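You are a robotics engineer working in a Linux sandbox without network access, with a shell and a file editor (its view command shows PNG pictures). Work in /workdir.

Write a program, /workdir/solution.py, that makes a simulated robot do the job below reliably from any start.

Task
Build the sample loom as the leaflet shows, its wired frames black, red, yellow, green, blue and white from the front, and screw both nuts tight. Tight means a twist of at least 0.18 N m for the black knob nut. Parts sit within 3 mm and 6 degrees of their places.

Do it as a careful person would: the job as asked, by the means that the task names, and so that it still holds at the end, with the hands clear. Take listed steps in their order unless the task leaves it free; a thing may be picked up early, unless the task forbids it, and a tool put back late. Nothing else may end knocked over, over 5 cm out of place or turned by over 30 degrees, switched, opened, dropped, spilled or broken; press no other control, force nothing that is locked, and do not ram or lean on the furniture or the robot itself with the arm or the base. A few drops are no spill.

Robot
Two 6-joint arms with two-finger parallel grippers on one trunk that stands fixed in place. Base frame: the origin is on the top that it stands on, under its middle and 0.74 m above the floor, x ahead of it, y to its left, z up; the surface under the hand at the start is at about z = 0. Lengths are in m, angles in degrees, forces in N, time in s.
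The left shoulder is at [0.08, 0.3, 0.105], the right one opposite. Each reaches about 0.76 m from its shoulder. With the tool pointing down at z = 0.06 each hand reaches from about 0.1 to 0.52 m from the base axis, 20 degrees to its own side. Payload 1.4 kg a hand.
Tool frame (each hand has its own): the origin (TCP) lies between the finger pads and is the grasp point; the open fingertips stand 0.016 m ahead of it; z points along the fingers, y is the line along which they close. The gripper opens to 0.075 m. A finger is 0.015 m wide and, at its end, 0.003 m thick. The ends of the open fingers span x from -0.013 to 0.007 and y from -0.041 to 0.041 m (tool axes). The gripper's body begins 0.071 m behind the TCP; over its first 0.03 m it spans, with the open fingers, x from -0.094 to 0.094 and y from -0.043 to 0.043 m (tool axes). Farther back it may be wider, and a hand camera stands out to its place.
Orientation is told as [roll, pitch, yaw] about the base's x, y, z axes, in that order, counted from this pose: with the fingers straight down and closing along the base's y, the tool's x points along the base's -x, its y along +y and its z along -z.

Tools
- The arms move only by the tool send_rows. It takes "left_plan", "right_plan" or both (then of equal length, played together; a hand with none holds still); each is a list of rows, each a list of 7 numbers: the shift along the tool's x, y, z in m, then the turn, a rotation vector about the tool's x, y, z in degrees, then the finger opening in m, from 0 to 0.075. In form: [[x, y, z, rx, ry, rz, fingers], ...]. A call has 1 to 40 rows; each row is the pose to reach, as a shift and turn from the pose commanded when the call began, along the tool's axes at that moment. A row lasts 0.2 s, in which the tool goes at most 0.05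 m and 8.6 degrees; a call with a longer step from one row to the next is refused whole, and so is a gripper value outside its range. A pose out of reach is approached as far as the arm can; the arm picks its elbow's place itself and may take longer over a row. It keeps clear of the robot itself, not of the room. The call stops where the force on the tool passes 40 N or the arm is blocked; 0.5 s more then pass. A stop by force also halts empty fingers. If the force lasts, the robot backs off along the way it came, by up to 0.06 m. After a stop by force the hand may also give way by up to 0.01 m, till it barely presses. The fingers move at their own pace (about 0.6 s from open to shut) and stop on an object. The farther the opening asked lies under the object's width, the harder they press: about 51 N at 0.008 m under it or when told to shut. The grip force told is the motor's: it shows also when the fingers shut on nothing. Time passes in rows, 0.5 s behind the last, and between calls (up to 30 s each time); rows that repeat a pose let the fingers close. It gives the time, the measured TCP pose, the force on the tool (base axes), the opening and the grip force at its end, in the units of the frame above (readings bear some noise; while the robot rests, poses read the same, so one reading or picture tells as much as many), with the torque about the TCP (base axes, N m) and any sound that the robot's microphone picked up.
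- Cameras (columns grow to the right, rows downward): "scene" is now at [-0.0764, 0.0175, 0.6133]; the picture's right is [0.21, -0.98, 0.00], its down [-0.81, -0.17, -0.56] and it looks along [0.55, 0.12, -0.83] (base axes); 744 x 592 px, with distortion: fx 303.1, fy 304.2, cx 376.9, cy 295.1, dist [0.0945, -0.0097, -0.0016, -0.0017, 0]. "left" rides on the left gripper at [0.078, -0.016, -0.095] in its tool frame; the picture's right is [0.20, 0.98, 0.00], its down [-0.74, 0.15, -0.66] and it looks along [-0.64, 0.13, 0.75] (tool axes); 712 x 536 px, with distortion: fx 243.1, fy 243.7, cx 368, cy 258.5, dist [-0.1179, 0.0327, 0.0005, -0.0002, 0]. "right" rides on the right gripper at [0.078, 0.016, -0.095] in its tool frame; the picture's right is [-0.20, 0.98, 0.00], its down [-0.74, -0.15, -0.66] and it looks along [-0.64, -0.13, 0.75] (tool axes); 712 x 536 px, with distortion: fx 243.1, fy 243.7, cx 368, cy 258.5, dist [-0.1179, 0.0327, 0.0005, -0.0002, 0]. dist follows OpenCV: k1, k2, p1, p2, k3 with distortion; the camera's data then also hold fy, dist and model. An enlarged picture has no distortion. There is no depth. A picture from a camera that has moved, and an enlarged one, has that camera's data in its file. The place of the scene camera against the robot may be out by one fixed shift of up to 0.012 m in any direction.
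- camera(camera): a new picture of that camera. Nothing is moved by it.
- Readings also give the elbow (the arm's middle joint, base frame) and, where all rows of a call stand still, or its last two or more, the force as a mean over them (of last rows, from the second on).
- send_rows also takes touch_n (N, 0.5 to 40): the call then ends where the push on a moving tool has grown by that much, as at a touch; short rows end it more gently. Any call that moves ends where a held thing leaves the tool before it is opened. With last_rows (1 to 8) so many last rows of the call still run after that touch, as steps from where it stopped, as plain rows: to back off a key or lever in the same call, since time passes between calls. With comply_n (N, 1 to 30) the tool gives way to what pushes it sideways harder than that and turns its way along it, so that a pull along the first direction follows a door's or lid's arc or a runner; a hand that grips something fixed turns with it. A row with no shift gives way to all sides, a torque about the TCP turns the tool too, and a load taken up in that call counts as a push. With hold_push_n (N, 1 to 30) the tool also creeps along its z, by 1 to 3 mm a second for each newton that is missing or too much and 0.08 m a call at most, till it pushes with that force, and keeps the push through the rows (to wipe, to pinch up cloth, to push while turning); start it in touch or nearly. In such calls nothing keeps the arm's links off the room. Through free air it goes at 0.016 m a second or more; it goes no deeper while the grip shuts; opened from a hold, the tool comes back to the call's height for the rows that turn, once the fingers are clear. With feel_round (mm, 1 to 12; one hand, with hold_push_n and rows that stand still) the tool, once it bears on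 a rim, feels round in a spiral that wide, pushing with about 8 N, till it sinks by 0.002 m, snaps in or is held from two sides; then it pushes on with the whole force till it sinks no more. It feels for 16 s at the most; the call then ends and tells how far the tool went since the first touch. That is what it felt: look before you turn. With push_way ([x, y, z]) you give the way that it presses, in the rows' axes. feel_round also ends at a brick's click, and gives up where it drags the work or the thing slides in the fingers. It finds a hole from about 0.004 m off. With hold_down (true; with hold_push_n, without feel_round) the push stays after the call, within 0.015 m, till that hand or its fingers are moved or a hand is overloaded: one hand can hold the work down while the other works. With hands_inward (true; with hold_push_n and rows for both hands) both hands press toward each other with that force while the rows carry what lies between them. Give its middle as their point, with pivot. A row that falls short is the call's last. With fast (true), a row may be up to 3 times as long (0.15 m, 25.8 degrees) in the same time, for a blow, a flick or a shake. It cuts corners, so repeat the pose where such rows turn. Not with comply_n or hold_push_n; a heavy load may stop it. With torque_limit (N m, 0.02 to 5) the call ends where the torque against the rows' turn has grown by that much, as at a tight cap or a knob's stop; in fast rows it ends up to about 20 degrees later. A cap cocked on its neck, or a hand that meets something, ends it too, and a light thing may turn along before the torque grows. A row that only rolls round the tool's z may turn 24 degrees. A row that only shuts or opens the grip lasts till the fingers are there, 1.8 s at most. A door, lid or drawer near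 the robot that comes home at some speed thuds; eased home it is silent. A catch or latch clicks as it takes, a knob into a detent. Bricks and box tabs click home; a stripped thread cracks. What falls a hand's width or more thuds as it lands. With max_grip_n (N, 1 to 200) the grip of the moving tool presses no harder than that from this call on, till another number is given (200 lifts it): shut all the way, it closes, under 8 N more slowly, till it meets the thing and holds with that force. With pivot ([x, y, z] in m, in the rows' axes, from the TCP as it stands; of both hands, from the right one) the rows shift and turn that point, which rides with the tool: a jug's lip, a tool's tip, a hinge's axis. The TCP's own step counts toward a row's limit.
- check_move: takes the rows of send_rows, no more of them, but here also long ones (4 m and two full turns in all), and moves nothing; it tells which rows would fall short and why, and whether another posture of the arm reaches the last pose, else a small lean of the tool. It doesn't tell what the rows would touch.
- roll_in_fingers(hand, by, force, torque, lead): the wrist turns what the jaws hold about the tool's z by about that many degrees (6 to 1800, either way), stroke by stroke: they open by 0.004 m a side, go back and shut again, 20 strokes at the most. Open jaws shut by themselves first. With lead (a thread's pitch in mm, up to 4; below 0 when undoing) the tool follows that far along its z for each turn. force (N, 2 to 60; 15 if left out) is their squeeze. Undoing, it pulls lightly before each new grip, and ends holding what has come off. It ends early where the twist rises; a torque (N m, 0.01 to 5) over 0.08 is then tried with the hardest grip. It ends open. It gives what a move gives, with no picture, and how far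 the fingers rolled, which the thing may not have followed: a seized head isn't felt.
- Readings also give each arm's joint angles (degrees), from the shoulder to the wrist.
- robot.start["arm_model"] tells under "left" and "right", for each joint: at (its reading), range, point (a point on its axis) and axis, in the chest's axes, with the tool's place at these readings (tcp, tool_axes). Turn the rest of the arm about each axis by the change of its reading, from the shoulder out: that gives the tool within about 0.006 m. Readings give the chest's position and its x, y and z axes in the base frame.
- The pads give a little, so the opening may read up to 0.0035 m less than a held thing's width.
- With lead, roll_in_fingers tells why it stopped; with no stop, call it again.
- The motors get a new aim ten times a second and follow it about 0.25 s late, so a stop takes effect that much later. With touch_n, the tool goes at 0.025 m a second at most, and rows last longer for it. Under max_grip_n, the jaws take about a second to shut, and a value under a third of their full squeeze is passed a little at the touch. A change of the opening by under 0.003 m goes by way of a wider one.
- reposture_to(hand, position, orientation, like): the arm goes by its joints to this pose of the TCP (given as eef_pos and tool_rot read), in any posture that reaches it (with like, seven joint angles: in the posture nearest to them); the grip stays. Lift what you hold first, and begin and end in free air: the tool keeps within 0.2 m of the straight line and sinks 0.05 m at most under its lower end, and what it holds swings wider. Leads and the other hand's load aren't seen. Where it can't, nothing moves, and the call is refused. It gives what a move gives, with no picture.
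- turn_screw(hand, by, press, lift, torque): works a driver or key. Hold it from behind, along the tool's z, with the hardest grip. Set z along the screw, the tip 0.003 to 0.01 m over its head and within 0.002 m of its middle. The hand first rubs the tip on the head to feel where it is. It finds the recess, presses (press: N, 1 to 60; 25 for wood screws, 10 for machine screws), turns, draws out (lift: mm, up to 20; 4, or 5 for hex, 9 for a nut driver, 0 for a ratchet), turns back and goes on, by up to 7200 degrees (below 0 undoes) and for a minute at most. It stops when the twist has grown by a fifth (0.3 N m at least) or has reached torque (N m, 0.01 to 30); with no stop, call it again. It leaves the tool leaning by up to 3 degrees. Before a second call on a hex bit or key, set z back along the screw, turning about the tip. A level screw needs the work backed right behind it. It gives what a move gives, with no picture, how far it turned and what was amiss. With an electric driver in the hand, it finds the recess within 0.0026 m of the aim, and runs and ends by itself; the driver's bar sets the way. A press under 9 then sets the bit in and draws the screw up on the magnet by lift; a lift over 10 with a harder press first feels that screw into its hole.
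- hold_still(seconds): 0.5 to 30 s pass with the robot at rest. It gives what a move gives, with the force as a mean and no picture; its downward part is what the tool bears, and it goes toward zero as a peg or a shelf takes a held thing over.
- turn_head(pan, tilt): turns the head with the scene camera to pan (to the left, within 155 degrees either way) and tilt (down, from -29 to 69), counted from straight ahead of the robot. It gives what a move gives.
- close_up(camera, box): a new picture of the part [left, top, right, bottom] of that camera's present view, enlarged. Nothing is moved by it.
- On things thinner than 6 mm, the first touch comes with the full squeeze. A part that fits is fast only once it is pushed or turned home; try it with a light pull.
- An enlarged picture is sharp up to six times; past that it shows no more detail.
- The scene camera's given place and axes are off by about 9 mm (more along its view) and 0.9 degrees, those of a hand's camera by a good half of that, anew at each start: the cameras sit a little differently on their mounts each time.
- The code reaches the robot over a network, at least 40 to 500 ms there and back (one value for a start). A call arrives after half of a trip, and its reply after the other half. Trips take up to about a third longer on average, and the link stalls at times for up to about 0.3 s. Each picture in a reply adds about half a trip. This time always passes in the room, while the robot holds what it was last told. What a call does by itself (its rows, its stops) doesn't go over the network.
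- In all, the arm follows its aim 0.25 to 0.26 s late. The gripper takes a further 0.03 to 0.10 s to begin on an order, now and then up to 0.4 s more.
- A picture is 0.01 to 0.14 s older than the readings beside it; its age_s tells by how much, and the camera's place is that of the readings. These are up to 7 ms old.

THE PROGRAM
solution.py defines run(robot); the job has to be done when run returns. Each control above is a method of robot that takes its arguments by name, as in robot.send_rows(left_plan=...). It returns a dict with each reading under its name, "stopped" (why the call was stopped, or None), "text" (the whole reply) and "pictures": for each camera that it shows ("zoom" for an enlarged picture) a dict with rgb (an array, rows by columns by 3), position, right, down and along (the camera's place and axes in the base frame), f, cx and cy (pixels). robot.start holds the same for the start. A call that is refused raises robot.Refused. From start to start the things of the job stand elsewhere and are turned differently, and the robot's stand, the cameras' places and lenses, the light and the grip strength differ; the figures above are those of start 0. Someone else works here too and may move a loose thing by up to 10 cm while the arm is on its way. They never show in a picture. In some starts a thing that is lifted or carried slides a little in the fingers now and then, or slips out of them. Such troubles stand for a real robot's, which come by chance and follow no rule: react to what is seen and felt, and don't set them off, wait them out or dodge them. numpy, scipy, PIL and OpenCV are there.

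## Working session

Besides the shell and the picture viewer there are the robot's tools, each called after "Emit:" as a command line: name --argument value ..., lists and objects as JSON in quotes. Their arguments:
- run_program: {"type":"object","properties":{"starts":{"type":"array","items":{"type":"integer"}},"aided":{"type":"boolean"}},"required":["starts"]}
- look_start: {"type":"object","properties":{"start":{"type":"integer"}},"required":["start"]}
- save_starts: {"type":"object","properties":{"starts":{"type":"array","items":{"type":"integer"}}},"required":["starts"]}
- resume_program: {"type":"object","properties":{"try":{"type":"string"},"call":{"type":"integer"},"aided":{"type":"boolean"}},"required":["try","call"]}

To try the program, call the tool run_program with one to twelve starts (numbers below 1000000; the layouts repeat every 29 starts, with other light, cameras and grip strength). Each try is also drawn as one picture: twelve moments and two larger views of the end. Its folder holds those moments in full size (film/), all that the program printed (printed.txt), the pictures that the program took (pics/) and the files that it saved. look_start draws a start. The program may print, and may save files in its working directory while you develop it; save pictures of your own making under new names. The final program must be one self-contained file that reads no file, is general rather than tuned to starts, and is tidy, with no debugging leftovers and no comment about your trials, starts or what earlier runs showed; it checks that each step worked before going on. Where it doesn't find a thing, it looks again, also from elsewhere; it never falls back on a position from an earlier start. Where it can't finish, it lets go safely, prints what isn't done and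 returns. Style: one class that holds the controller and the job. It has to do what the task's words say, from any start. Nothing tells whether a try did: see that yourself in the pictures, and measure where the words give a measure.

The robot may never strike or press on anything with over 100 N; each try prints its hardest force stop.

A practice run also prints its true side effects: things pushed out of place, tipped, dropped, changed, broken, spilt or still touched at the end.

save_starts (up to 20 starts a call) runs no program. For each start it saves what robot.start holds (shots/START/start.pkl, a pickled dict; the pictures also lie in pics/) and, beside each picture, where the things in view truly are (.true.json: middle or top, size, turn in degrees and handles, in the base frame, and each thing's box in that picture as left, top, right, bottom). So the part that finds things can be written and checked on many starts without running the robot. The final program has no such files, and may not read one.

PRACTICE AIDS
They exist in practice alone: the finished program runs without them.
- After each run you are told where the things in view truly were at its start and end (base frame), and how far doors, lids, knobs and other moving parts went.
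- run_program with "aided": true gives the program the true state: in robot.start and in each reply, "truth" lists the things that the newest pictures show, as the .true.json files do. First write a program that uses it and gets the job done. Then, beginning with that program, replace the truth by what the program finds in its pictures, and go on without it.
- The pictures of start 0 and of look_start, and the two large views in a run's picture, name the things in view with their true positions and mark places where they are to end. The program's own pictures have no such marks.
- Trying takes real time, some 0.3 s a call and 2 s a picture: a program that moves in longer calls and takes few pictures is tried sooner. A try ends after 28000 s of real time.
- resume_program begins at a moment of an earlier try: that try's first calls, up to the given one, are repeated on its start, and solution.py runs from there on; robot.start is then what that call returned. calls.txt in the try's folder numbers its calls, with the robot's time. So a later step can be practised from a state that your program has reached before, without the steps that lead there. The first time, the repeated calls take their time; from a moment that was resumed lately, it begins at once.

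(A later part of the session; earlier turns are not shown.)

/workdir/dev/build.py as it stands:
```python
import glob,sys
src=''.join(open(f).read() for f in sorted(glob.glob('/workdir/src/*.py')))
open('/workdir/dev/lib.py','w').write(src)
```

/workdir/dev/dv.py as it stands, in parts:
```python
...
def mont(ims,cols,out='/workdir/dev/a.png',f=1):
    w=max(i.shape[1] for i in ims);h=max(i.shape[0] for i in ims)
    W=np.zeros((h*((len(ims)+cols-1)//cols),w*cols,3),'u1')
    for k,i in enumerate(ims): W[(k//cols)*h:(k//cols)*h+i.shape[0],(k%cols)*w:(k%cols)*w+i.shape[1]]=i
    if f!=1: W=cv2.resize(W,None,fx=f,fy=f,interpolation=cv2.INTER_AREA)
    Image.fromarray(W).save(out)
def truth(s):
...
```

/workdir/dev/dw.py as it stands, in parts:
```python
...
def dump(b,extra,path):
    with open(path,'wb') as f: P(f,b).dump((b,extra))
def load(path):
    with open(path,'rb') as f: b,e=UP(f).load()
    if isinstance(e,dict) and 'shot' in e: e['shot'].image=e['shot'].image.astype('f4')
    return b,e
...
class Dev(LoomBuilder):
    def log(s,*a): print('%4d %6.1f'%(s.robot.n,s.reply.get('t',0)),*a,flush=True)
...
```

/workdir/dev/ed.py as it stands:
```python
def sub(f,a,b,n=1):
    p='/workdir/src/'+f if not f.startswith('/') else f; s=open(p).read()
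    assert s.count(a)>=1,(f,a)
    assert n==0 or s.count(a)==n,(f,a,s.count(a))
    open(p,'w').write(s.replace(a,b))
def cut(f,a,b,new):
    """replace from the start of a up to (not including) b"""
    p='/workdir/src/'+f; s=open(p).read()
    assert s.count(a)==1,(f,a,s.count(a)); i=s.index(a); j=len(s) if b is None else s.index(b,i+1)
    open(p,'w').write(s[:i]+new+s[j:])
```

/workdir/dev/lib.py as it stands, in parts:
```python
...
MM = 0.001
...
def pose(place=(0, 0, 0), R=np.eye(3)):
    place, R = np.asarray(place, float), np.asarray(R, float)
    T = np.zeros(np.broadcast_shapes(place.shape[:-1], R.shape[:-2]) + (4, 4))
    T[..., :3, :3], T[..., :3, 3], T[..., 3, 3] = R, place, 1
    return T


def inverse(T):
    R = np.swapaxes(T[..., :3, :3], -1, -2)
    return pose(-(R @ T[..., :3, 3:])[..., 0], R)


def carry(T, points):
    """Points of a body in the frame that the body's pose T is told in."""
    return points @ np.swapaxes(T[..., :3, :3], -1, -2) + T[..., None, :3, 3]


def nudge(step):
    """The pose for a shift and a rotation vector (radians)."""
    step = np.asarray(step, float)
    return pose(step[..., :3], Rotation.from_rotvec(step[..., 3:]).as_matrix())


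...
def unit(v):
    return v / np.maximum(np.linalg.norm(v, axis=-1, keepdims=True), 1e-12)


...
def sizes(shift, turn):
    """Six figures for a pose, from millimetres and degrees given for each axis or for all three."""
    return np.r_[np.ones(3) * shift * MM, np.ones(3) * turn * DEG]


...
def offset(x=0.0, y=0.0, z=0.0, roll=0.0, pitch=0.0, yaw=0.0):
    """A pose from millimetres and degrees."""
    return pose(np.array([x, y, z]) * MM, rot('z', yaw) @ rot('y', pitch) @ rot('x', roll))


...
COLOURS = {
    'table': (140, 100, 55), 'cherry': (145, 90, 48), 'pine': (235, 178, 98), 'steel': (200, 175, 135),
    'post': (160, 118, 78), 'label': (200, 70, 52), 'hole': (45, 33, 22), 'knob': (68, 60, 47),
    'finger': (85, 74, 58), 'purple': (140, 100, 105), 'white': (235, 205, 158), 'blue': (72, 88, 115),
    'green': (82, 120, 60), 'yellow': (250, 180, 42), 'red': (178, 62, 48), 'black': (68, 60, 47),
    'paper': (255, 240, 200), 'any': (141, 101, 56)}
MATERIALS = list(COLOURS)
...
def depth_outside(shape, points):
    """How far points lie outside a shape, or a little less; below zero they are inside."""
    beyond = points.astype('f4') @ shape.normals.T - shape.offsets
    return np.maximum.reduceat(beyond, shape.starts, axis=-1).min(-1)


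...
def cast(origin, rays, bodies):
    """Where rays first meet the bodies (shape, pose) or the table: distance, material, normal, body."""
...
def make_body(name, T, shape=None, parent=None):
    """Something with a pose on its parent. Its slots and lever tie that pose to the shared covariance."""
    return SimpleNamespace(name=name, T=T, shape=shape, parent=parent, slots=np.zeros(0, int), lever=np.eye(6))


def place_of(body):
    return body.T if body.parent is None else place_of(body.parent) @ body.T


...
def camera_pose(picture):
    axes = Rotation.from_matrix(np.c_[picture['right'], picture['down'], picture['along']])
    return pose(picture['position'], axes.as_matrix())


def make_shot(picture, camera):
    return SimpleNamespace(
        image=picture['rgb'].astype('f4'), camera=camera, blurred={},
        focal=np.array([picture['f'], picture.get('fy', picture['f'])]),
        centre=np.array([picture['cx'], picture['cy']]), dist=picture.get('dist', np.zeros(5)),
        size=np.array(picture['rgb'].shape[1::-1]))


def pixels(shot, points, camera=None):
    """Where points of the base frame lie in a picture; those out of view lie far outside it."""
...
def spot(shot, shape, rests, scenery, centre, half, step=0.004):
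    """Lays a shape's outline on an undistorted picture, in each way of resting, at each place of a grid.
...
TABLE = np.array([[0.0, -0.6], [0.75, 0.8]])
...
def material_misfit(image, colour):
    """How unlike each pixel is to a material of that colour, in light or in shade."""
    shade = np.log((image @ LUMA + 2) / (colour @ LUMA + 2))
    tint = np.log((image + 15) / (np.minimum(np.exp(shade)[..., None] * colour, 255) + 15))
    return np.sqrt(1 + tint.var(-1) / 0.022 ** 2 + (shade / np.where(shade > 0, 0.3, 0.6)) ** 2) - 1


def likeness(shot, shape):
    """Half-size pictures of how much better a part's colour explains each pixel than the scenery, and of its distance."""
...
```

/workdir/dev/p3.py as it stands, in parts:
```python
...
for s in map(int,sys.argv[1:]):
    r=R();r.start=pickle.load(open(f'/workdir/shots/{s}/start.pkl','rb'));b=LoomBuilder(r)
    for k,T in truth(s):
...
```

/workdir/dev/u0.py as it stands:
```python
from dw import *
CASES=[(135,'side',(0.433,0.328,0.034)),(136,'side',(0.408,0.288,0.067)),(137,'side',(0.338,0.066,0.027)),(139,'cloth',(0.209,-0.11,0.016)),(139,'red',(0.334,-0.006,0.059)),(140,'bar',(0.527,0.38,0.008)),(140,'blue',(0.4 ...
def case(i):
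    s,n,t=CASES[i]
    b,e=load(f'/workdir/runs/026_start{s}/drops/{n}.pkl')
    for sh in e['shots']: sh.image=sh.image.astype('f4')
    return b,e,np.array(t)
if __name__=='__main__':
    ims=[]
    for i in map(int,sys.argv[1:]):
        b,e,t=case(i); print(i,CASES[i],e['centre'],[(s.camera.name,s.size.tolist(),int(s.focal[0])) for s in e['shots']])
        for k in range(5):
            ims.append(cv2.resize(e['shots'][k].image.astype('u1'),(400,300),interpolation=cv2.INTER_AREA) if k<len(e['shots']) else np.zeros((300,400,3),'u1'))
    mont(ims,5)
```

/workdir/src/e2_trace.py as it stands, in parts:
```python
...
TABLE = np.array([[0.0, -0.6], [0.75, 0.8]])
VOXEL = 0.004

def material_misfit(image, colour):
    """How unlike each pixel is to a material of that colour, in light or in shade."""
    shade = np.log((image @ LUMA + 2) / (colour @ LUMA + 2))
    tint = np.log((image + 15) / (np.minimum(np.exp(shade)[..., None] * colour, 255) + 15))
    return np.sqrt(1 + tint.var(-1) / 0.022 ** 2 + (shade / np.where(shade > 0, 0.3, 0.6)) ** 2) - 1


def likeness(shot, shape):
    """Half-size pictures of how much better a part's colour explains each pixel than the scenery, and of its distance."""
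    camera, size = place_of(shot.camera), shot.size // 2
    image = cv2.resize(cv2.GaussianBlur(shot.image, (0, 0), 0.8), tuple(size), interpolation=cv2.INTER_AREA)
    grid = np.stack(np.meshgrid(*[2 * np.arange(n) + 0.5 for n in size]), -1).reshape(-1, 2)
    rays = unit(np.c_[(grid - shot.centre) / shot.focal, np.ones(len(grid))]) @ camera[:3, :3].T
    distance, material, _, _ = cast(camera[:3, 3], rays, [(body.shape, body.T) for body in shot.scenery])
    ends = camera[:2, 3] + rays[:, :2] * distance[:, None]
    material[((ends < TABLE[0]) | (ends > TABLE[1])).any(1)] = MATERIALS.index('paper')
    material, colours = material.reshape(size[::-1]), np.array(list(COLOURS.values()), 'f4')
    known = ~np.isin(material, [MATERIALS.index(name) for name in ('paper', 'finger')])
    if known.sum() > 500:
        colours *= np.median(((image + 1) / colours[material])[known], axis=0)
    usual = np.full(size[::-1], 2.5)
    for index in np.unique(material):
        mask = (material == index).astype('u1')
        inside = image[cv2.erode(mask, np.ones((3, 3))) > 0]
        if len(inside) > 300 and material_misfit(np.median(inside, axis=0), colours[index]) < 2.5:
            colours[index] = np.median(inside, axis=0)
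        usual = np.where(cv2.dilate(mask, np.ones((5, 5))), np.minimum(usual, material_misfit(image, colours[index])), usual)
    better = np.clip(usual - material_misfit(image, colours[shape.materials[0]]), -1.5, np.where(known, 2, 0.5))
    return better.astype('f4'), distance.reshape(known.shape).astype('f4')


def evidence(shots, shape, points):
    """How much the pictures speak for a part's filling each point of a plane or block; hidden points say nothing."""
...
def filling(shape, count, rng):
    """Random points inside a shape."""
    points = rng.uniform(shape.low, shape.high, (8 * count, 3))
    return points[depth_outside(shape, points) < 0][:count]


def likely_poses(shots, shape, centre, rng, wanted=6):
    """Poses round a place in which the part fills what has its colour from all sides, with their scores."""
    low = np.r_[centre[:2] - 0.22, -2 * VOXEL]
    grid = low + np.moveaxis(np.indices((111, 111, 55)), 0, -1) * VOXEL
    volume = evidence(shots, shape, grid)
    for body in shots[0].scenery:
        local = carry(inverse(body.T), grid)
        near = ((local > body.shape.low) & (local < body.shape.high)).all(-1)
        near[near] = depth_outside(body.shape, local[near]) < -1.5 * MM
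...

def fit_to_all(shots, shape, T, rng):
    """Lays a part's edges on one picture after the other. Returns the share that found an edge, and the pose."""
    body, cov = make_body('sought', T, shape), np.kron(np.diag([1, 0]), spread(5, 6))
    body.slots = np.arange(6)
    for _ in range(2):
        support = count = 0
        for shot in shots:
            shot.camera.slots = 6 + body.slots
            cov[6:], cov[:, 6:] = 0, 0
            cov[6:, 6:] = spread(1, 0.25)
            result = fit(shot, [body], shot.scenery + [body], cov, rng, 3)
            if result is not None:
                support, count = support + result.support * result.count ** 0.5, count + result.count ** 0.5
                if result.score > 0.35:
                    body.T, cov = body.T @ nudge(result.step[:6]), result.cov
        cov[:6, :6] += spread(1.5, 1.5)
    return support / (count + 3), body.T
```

View /workdir/dev/a.png

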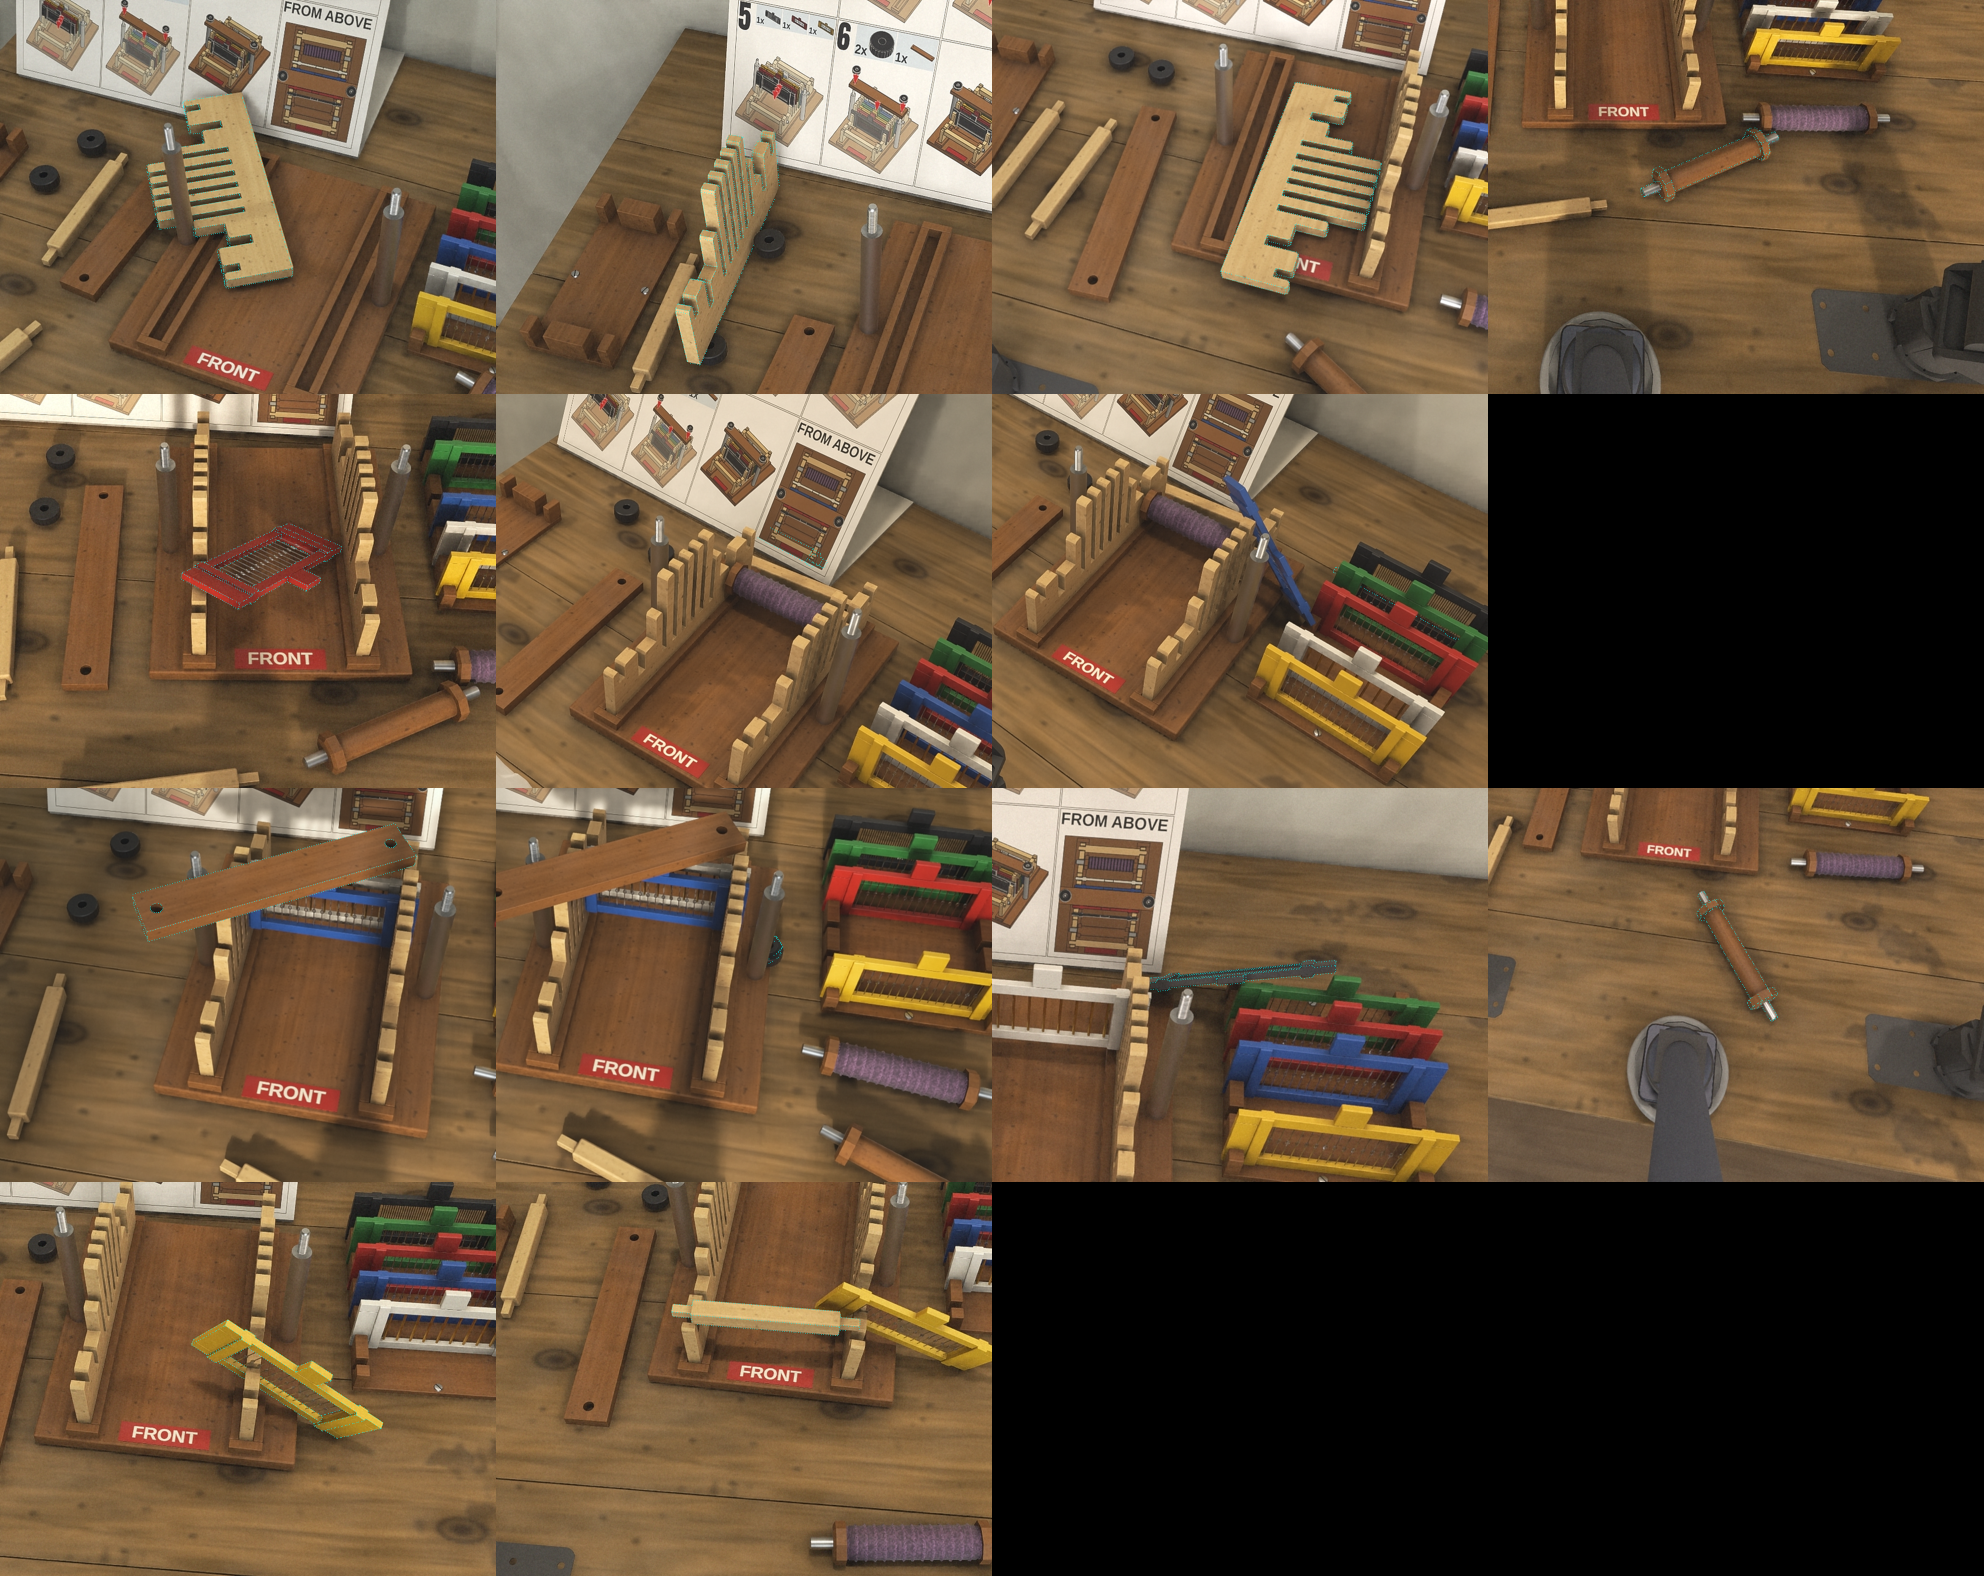

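```bash
cd /workdir/dev; cat > u3.py <<'E'
from u0 import *
ims=[]
for i in map(int,sys.argv[1:]):
    b,e,t=case(i); row=[]
    for k in range(5):
        sh=e['shots'][min(k,len(e['shots'])-1)]; l,d=likeness(sh,e['part'].shape)
        im=np.stack([np.clip(l,0,2)*127,np.clip(l,0,2)*127,np.clip(-l,0,2)*70],-1).astype('u1')
        u=pixels(sh,t)/2; im=np.ascontiguousarray(im); cv2.circle(im,tuple(np.clip(u,-999,999).astype(int).tolist()),4,(255,0,0),1)
        row.append(cv2.resize(im,(320,240),interpolation=cv2.INTER_AREA)); ims.append(cv2.resize(sh.image.astype('u1'),(320,240),interpolation=cv2.INTER_AREA))
    ims+=row
mont(ims,5)
E
python3 u3.py 5 6
cat > u4.py <<'E'
from u0 import *
# colours of materials against the table's, over all pictures
import collections
R=collections.defaultdict(list)
for i in range(13):
    b,e,t=case(i)
    for sh in e['shots']:
        cam=place_of(sh.camera); size=sh.size//2
        image=cv2.resize(sh.image,tuple(size),interpolation=cv2.INTER_AREA)
        grid=np.stack(np.meshgrid(*[2*np.arange(n)+.5 for n in size]),-1).reshape(-1,2)
        rays=unit(np.c_[(grid-sh.centre)/sh.focal,np.ones(len(grid))])@cam[:3,:3].T
        d,m,_,_=cast(cam[:3,3],rays,[(x.shape,x.T) for x in sh.scenery]); ends=cam[:2,3]+rays[:,:2]*d[:,None]
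        m[((ends<TABLE[0])|(ends>TABLE[1])).any(1)]=MATERIALS.index('paper'); m=m.reshape(size[::-1])
        c={}
        for k in np.unique(m):
            ins=image[cv2.erode((m==k).astype('u1'),np.ones((3,3)))>0]
            if len(ins)>100: c[MATERIALS[k]]=np.median(ins,0)
        if 'table' in c:
            for k,v in c.items(): R[k].append(v/c['table']*COLOURS['table'])
            R['raw'].append(c['table'])
for k,v in R.items():
    v=np.array(v); l=np.log(v+15); ch=l-l.mean(1,keepdims=True)
    print(k,len(v),COLOURS.get(k),np.median(v,0).round(),'chroma sd',ch.std(0),'luma sd %.2f'%l.mean(1).std(), 'misfit',np.percentile(material_misfit(v,np.array(COLOURS.get(k,COLOURS['table']),'f4')),[50,90]))
E
python3 u4.py
```

```text
table 65 (140, 100, 55) [140. 100.  55.] chroma sd [0. 0. 0.] luma sd 0.00 misfit [0. 0.]
cherry 65 (145, 90, 48) [128.  80.  44.] chroma sd [0.03 0.01 0.03] luma sd 0.12 misfit [0.19 0.96]
pine 64 (235, 178, 98) [151. 107.  59.] chroma sd [0.02 0.01 0.02] luma sd 0.21 misfit [0.9  1.24]
steel 48 (200, 175, 135) [168. 147. 114.] chroma sd [0.01 0.01 0.01] luma sd 0.13 misfit [0.15 0.48]
post 56 (160, 118, 78) [112.  83.  51.] chroma sd [0.03 0.01 0.04] luma sd 0.10 misfit [0.5  1.32]
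label 38 (200, 70, 52) [209.  90.  64.] chroma sd [0.14 0.1  0.06] luma sd 0.19 misfit [1.61 7.61]
knob 26 (68, 60, 47) [66. 57. 45.] chroma sd [0.06 0.01 0.07] luma sd 0.11 misfit [0.11 0.91]
white 42 (235, 205, 158) [182. 146. 109.] chroma sd [0.11 0.03 0.12] luma sd 0.21 misfit [ 0.74 10.04]
blue 39 (72, 88, 115) [60. 66. 79.] chroma sd [0.15 0.07 0.18] luma sd 0.19 misfit [1.17 9.15]
green 35 (82, 120, 60) [57. 80. 40.] chroma sd [0.05 0.07 0.05] luma sd 0.15 misfit [0.63 2.74]
yellow 34 (250, 180, 42) [232. 163.  40.] chroma sd [0.05 0.06 0.1 ] luma sd 0.16 misfit [1.15 4.46]
red 32 (178, 62, 48) [133.  47.  35.] chroma sd [0.1  0.04 0.07] luma sd 0.14 misfit [0.64 5.25]
black 27 (68, 60, 47) [48. 42. 34.] chroma sd [0.01 0.01 0.01] luma sd 0.10 misfit [0.35 0.64]
paper 64 (255, 240, 200) [194. 164. 121.] chroma sd [0.04 0.01 0.04] luma sd 0.26 misfit [3.11 5.82]
raw 65 None [115.  90.  58.] chroma sd [0.02 0.01 0.02] luma sd 0.12 misfit [2.71 3.35]
finger 57 (85, 74, 58) [76. 66. 50.] chroma sd [0.03 0.01 0.04] luma sd 0.13 misfit [0.16 0.42]
purple 41 (140, 100, 105) [113.  84.  82.] chroma sd [0.03 0.01 0.02] luma sd 0.15 misfit [1.   1.44]
```

View /workdir/dev/a.png

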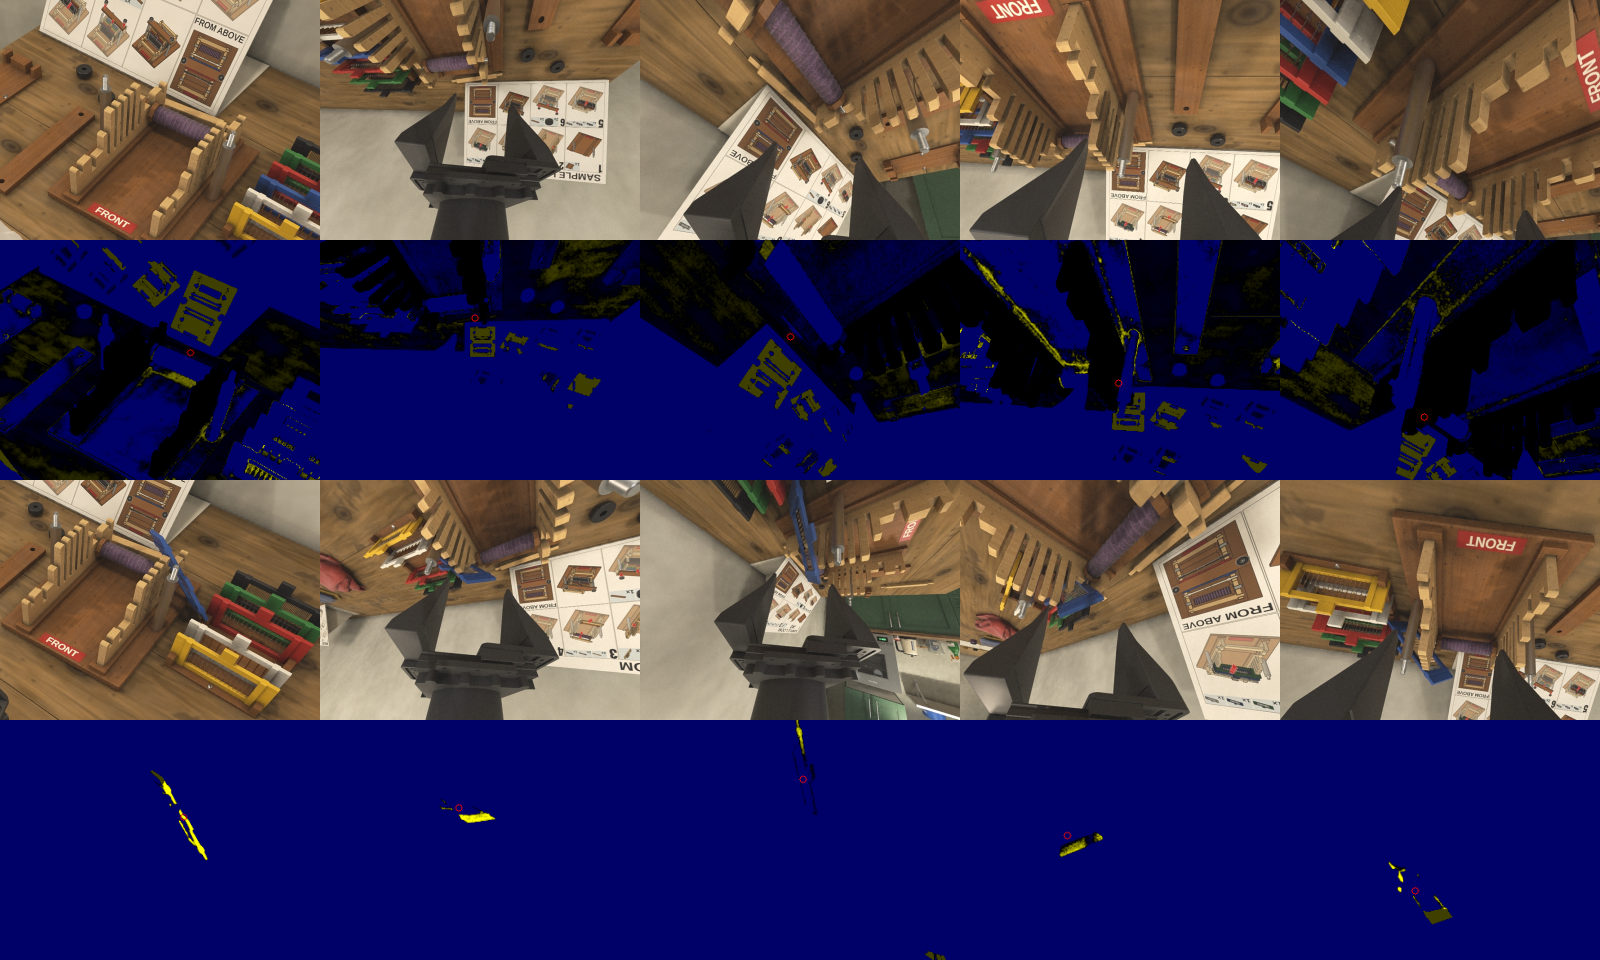

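```bash
cd /workdir/dev; cat > /tmp/e.py <<'E'
import sys; sys.path.insert(0,'/workdir/dev')
from ed import *
f='e2_trace.py'
sub(f,"return np.sqrt(1 + tint.var(-1) / 0.022 ** 2 + (shade / np.where(shade > 0, 0.3, 0.6)) ** 2) - 1","return np.log1p(tint.var(-1) / 0.025 ** 2 + (shade / np.where(shade > 0, 0.35, 0.7)) ** 2)")
sub(f,"usual = np.full(size[::-1], 2.5)","usual = np.full(size[::-1], 4.0)")
sub(f,"colours[index]) < 2.5:","colours[index]) < 2.3:")
cut(f,"def likely_poses","def fit_to_all",'''def evidence_block(shots, shape, low):
    """The evidence for a part in a block of cells; it cannot be inside other things, in the table or beyond the block."""
    grid = low + np.moveaxis(np.indices(BLOCK), 0, -1) * VOXEL
    block = evidence(shots, shape, grid)
    block[[0, -1]] = block[:, [0, -1]] = block[..., -1] = -0.3
    block[grid[..., 2] < 0] = -1
    for body in shots[0].scenery:
        local = carry(inverse(body.T), grid)
        near = ((local > body.shape.low) & (local < body.shape.high)).all(-1)
        near[near] = depth_outside(body.shape, local[near]) < -1.5 * MM
        block[near] = -1
    return block


def distinct(poses, shape, wanted):
    """The first few poses that do not lay a shape in the same place."""
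    kept, least = [], 0.06 * np.linalg.norm(shape.high - shape.low)
    for T in poses:
        if len(kept) < wanted and all(
                cKDTree(carry(other, shape.corners)).query(carry(T, shape.corners))[0].max() > least for other in kept):
            kept.append(T)
    return kept


def climb(scores, poses, inner, rng):
    """Lets the best of many poses climb by random steps, each about some point of the part. The best comes first."""
    for kept, count, stride in ((600, 40, 0.35), (200, 80, 0.2), (60, 200, 0.1)):
        poses = poses[np.argsort(-scores(poses, count))[:kept]]
        for _ in range(12):
            steps = rng.standard_normal((kept, 20, 6)) * rng.uniform(0.1, 1, (kept, 20, 1)) ** 2 * stride
            steps *= sizes(80, 85) * (rng.random((kept, 20, 6)) < 0.6) * (np.arange(20) > 0)[:, None]
            pivots = pose(rng.choice(inner, (kept, 20)))
            trials = poses[:, None] @ pivots @ nudge(steps.reshape(-1, 6)).reshape(kept, 20, 4, 4) @ inverse(pivots)
            poses = trials[np.arange(kept), scores(trials, count).argmax(1)]
    return poses[np.argsort(-scores(poses, count))]


def trace(shots, part, centre, rng):
    """Searches pictures from several sides for a part that may lie any way round a place. Returns its pose or None."""
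    shape, low = part.shape, np.r_[centre[:2] - VOXEL * BLOCK[0] / 2, -2 * VOXEL]
    block, inner = evidence_block(shots, shape, low), filling(shape, 200, rng)

    def scores(poses, count=None):
        cells = np.rint((carry(poses, inner[:count]) - low) / VOXEL).astype(int)
        return block.take(np.ravel_multi_index(np.moveaxis(cells, -1, 0), BLOCK, mode='clip')).mean(-1)

    odds = np.maximum(block, 0).ravel().astype(float) ** 3 + 1e-9
    cells = np.transpose(np.unravel_index(rng.choice(len(odds), 40000, p=odds / odds.sum()), BLOCK))
    poses = pose(low + cells * VOXEL, Rotation.random(len(cells), rng).as_matrix()) @ pose(-rng.choice(inner, len(cells)))
    guesses = distinct(climb(scores, poses, inner, rng), shape, 8)
    if part.name == 'nut':
        turns = [offset(roll=roll, yaw=yaw) for roll in range(0, 181, 20) for yaw in range(0, 360, 25)]
        guesses = distinct([pose(guesses[0][:3, 3]) @ turn for turn in turns], shape, 90)
    rests = [offset(z=shape.rest / MM, yaw=yaw) for yaw in range(0, 1 if part.name == 'nut' else 180, 4)]
    for shot in shots:
        guesses += [T for _, T in spot(shot, shape, rests, shot.scenery, centre * [1, 1, 0], (0.15, 0.15))[:2]]
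    fits = [fit_to_all(shots, shape, T, rng) for T in guesses]
    support, T = max(fits, key=lambda entry: entry[0] + 0.2 * scores(entry[1]) - 0.1 * missed(part, entry[1]))
    print('      ',[(round(s,2),round(float(scores(x)),2)) for s,x in fits][:20])
    return T if support > 0.42 else None


def missed(part, T):
    """How often the fingers closed on nothing where a part seemed to be."""
    return sum(np.linalg.norm(T[:3, 3] - place) < 0.02 for place in part.missed)


''')
sub(f,"VOXEL = 0.004","VOXEL, BLOCK = 0.004, (111, 111, 55)")
E
python3 /tmp/e.py; cd ..; python3 dev/build.py; cd dev; cat > u2.py <<'E'
from u0 import *
np.set_printoptions(legacy='1.25')
ims=[]
for i in map(int,sys.argv[1:]):
    b,e,t=case(i); t0=time.time(); shape=e['part'].shape; shots=e['shots']
    mid=(shape.low+shape.high)/2
    T=trace(shots,e['part'],e['centre'],b.rng)
    print(i,CASES[i][1],'search %.1f'%(time.time()-t0),None if T is None else ((carry(T,mid[None])[0]-t)*1000,T[2,:3]))
    if T is not None: e['found']=T; pickle.dump(T,open('/tmp/found%d.pkl'%i,'wb'))
E
export OMP_NUM_THREADS=1; python3 u2.py 0 1 2 3 4 5 6 > /tmp/o1 2>&1 & python3 u2.py 7 8 9 10 11 12 > /tmp/o2 2>&1; wait; cat /tmp/o1 /tmp/o2 | tr -d '(' | sed 's/, /,/g; s/),/ /g' | cut -c1-220
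```

```text
       [0.28,0.9 0.84,0.86 0.83,0.86 0.24,0.9 0.84,0.86 0.84,0.86 0.84,0.86 0.22,0.88 0.2,-0.45 0.2,-0.46 0.16,0.1 0.16,0.15 0.23,-0.44 0.17,0.11 0.18,0.16 0.15,-0.11 0.15,-0.13 0.16,-0.16)]
0 side search 52.3 array[ 7.16,-1.21,-0.64] array[-0.02, 1.  , 0.  ]))
       [0.69,0.24 0.69,0.24 0.69,0.24 0.69,0.24 0.69,0.24 0.2,0.21 0.28,0.15 0.22,0.2 0.69,0.22 0.23,0.06 0.69,0.24 0.69,0.22 0.69,0.21 0.15,-0.04 0.16,-0.05 0.16,-0.12 0.16,-0.04 0.2,-0.05)]
1 side search 52.0 array[ 9.78,-9.21,-1.72] array[0.08,0.  ,1.  ]))
       [0.86,0.85 0.86,0.85 0.85,0.85 0.86,0.8 0.86,0.85 0.85,0.85 0.85,0.79 0.85,0.85 0.22,-0.46 0.39,-0.32 0.16,-0.23 0.13,-0.24 0.15,-0.23 0.16,-0.23 0.14,-0.14 0.12,-0.11 0.19,-0.44 0.18,-0.41)]
2 side search 45.9 array[ 4.68,-4.33, 0.03] array[0. ,1. ,0.1]))
       [0.57,0.39 0.57,0.4 0.57,0.35 0.19,-0.93 0.57,0.35 0.36,0.29 0.58,0.35 0.22,-0.56 0.57,0.35 0.25,-0.66 0.57,0.35 0.58,0.38)]
3 cloth search 13.1 array[ 3.92,-2.23, 0.14] array[-0.01,-0.  , 1.  ]))
       [0.65,1.11 0.6,0.99 0.19,-1.07 0.17,-0.95 0.16,-1.03 0.13,-0.87 0.21,-0.83 0.16,-1.09 0.23,-0.81 0.15,-0.75 0.19,-1.08 0.15,-1.02)]
4 red search 21.0 array[ 3.93, 0.08,-0.31] array[0.89,0.41,0.19]))
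       [0.31,0.02 0.29,0.2 0.31,0.16 0.28,0.07 0.29,0.14 0.28,0.08 0.3,0.2 0.27,0.07 0.74,-0.1 0.34,-0.2 0.73,-0.1 0.74,-0.1 0.73,-0.1 0.58,-0.1 0.39,-0.56 0.28,-0.58 0.33,-0.15 0.33,-0.01)]
5 bar search 12.0 array[-2.45, 2.19,-1.61] array[0.03,0.  ,1.  ]))
       [0.69,0.64 0.64,0.52 0.69,0.6 0.69,0.6 0.64,0.52 0.64,0.52 0.64,0.51 0.64,0.51 0.19,-0.88 0.21,-0.77 0.24,-0.93 0.28,-0.9 0.24,-0.48 0.26,-0.77 0.25,-0.83 0.27,-0.68 0.23,-0.88 0.23,-0.94)]
6 blue search 19.7 array[-3.51, 2.46, 0.27] array[0.47,0.74,0.48]))
       [0.28,0.66 0.6,0.69 0.34,0.51 0.32,0.59 0.62,0.67 0.31,0.58 0.6,0.69 0.31,0.54 0.36,-0.72 0.33,-0.71 0.4,-0.72 0.27,-0.92 0.28,-0.68 0.32,-0.58 0.3,-0.75 0.16,-0.67 0.13,-0.79 0.29,-0.67)]
7 rail search 16.2 array[ 7.74,-6.26,-1.04] array[-0.01,-0.03, 1.  ]))
       [0.52,1.21 0.51,1.21 0.51,1.24 0.51,1.18 0.5,1.2 0.5,1.22 0.5,1.24 0.53,1.12 0.38,1.16 0.38,1.22 0.36,1.19 0.34,1.16 0.37,1.24 0.38,1.19 0.36,1.23 0.38,1.22 0.36,1.11 0.41,1.16 0.41,1.2 0.44,1.09)]
8 nut search 38.1 array[ 3.12,-7.55,-2.62] array[0.07,0.05,1.  ]))
       [0.66,1.35 0.66,1.3 0.66,1.3 0.66,1.3 0.59,1.18 0.6,1.19 0.59,1.2 0.59,1.19 0.19,0.27 0.23,-0.06 0.24,0.04 0.23,-0.02 0.21,-0.47 0.25,-0.11 0.26,-0.02 0.23,-0.05 0.22,0.38 0.21,0.07)]
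9 black search 25.6 array[-2.18,-8.24,-0.62] array[-0.73, 0.32, 0.6 ]))
       [0.52,0.66 0.52,0.67 0.52,0.65 0.13,0.35 0.11,0.35 0.09,0.35 0.1,0.34 0.14,0.34 0.52,0.65 0.45,-0.83 0.52,0.65 0.15,-0.55 0.52,0.65 0.21,-0.21 0.51,0.65 0.19,0.18 0.52,0.65 0.15,-0.6)]
10 cloth search 17.1 array[-2.51,-1.7 ,-0.06] array[-0.7 , 0.01, 0.71]))
       [0.76,0.81 0.75,0.74 0.72,0.67 0.22,-0.61 0.27,-0.66 0.25,-0.28 0.24,-0.45 0.21,-0.25 0.19,-0.38 0.23,-0.23 0.18,-0.42 0.23,-0.78 0.23,-0.78)]
11 yellow search 21.0 array[-7.43,16.43, 6.17] array[0.16,0.51,0.85]))
       [0.72,0.59 0.71,0.59 0.72,0.59 0.71,0.59 0.72,0.57 0.72,0.57 0.42,0.58 0.39,0.56 0.28,-0.13 0.29,-0.13 0.27,-0.1 0.22,-0.15 0.29,-0.11 0.25,-0.15 0.25,-0.15 0.28,-0.12 0.3,-0.2 0.31,-0.4)]
12 bar search 17.3 array[-4.12,-4.28,-1.11] array[-0.06,-0.02, 1.  ]))
```

```bash
cd /workdir/dev; cat > u5.py <<'E'
from dv import *
ims=[]
for s in (0,3,6,9,12,17,19,22,25,27):
    st=pickle.load(open(f'/workdir/shots/{s}/start.pkl','rb')); p=st['pictures']['scene']
    sh=make_shot(p,make_body('c',camera_pose(p))); tr=dict(truth(s)); y0=tr['rack'][1,3]; x0=tr['rack'][0,3]
    xs,ys=np.meshgrid(np.linspace(0.85,-0.1,228),np.linspace(y0+0.8,y0-0.8,384),indexing='ij')
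    u=pixels(sh,np.stack([xs,ys,0*xs],-1)).astype('f4')
    im=cv2.remap(p['rgb'],u,None,cv2.INTER_LINEAR)
    for y in np.arange(-.6,.8,.2): im[:8,int((0.8-y)/1.6*384)]=(0,255,255)
    im[:16,192]=(255,0,255)
    for x in np.arange(0,.8,.2): im[int((0.85-x)/.95*228),:8]=(0,255,255)
    cv2.putText(im,'%d %.2f %.2f'%(s,x0,y0),(5,220),0,.5,(255,255,0)); ims.append(im)
mont(ims,4)
E
python3 u5.py
```

```text
(no output)
```

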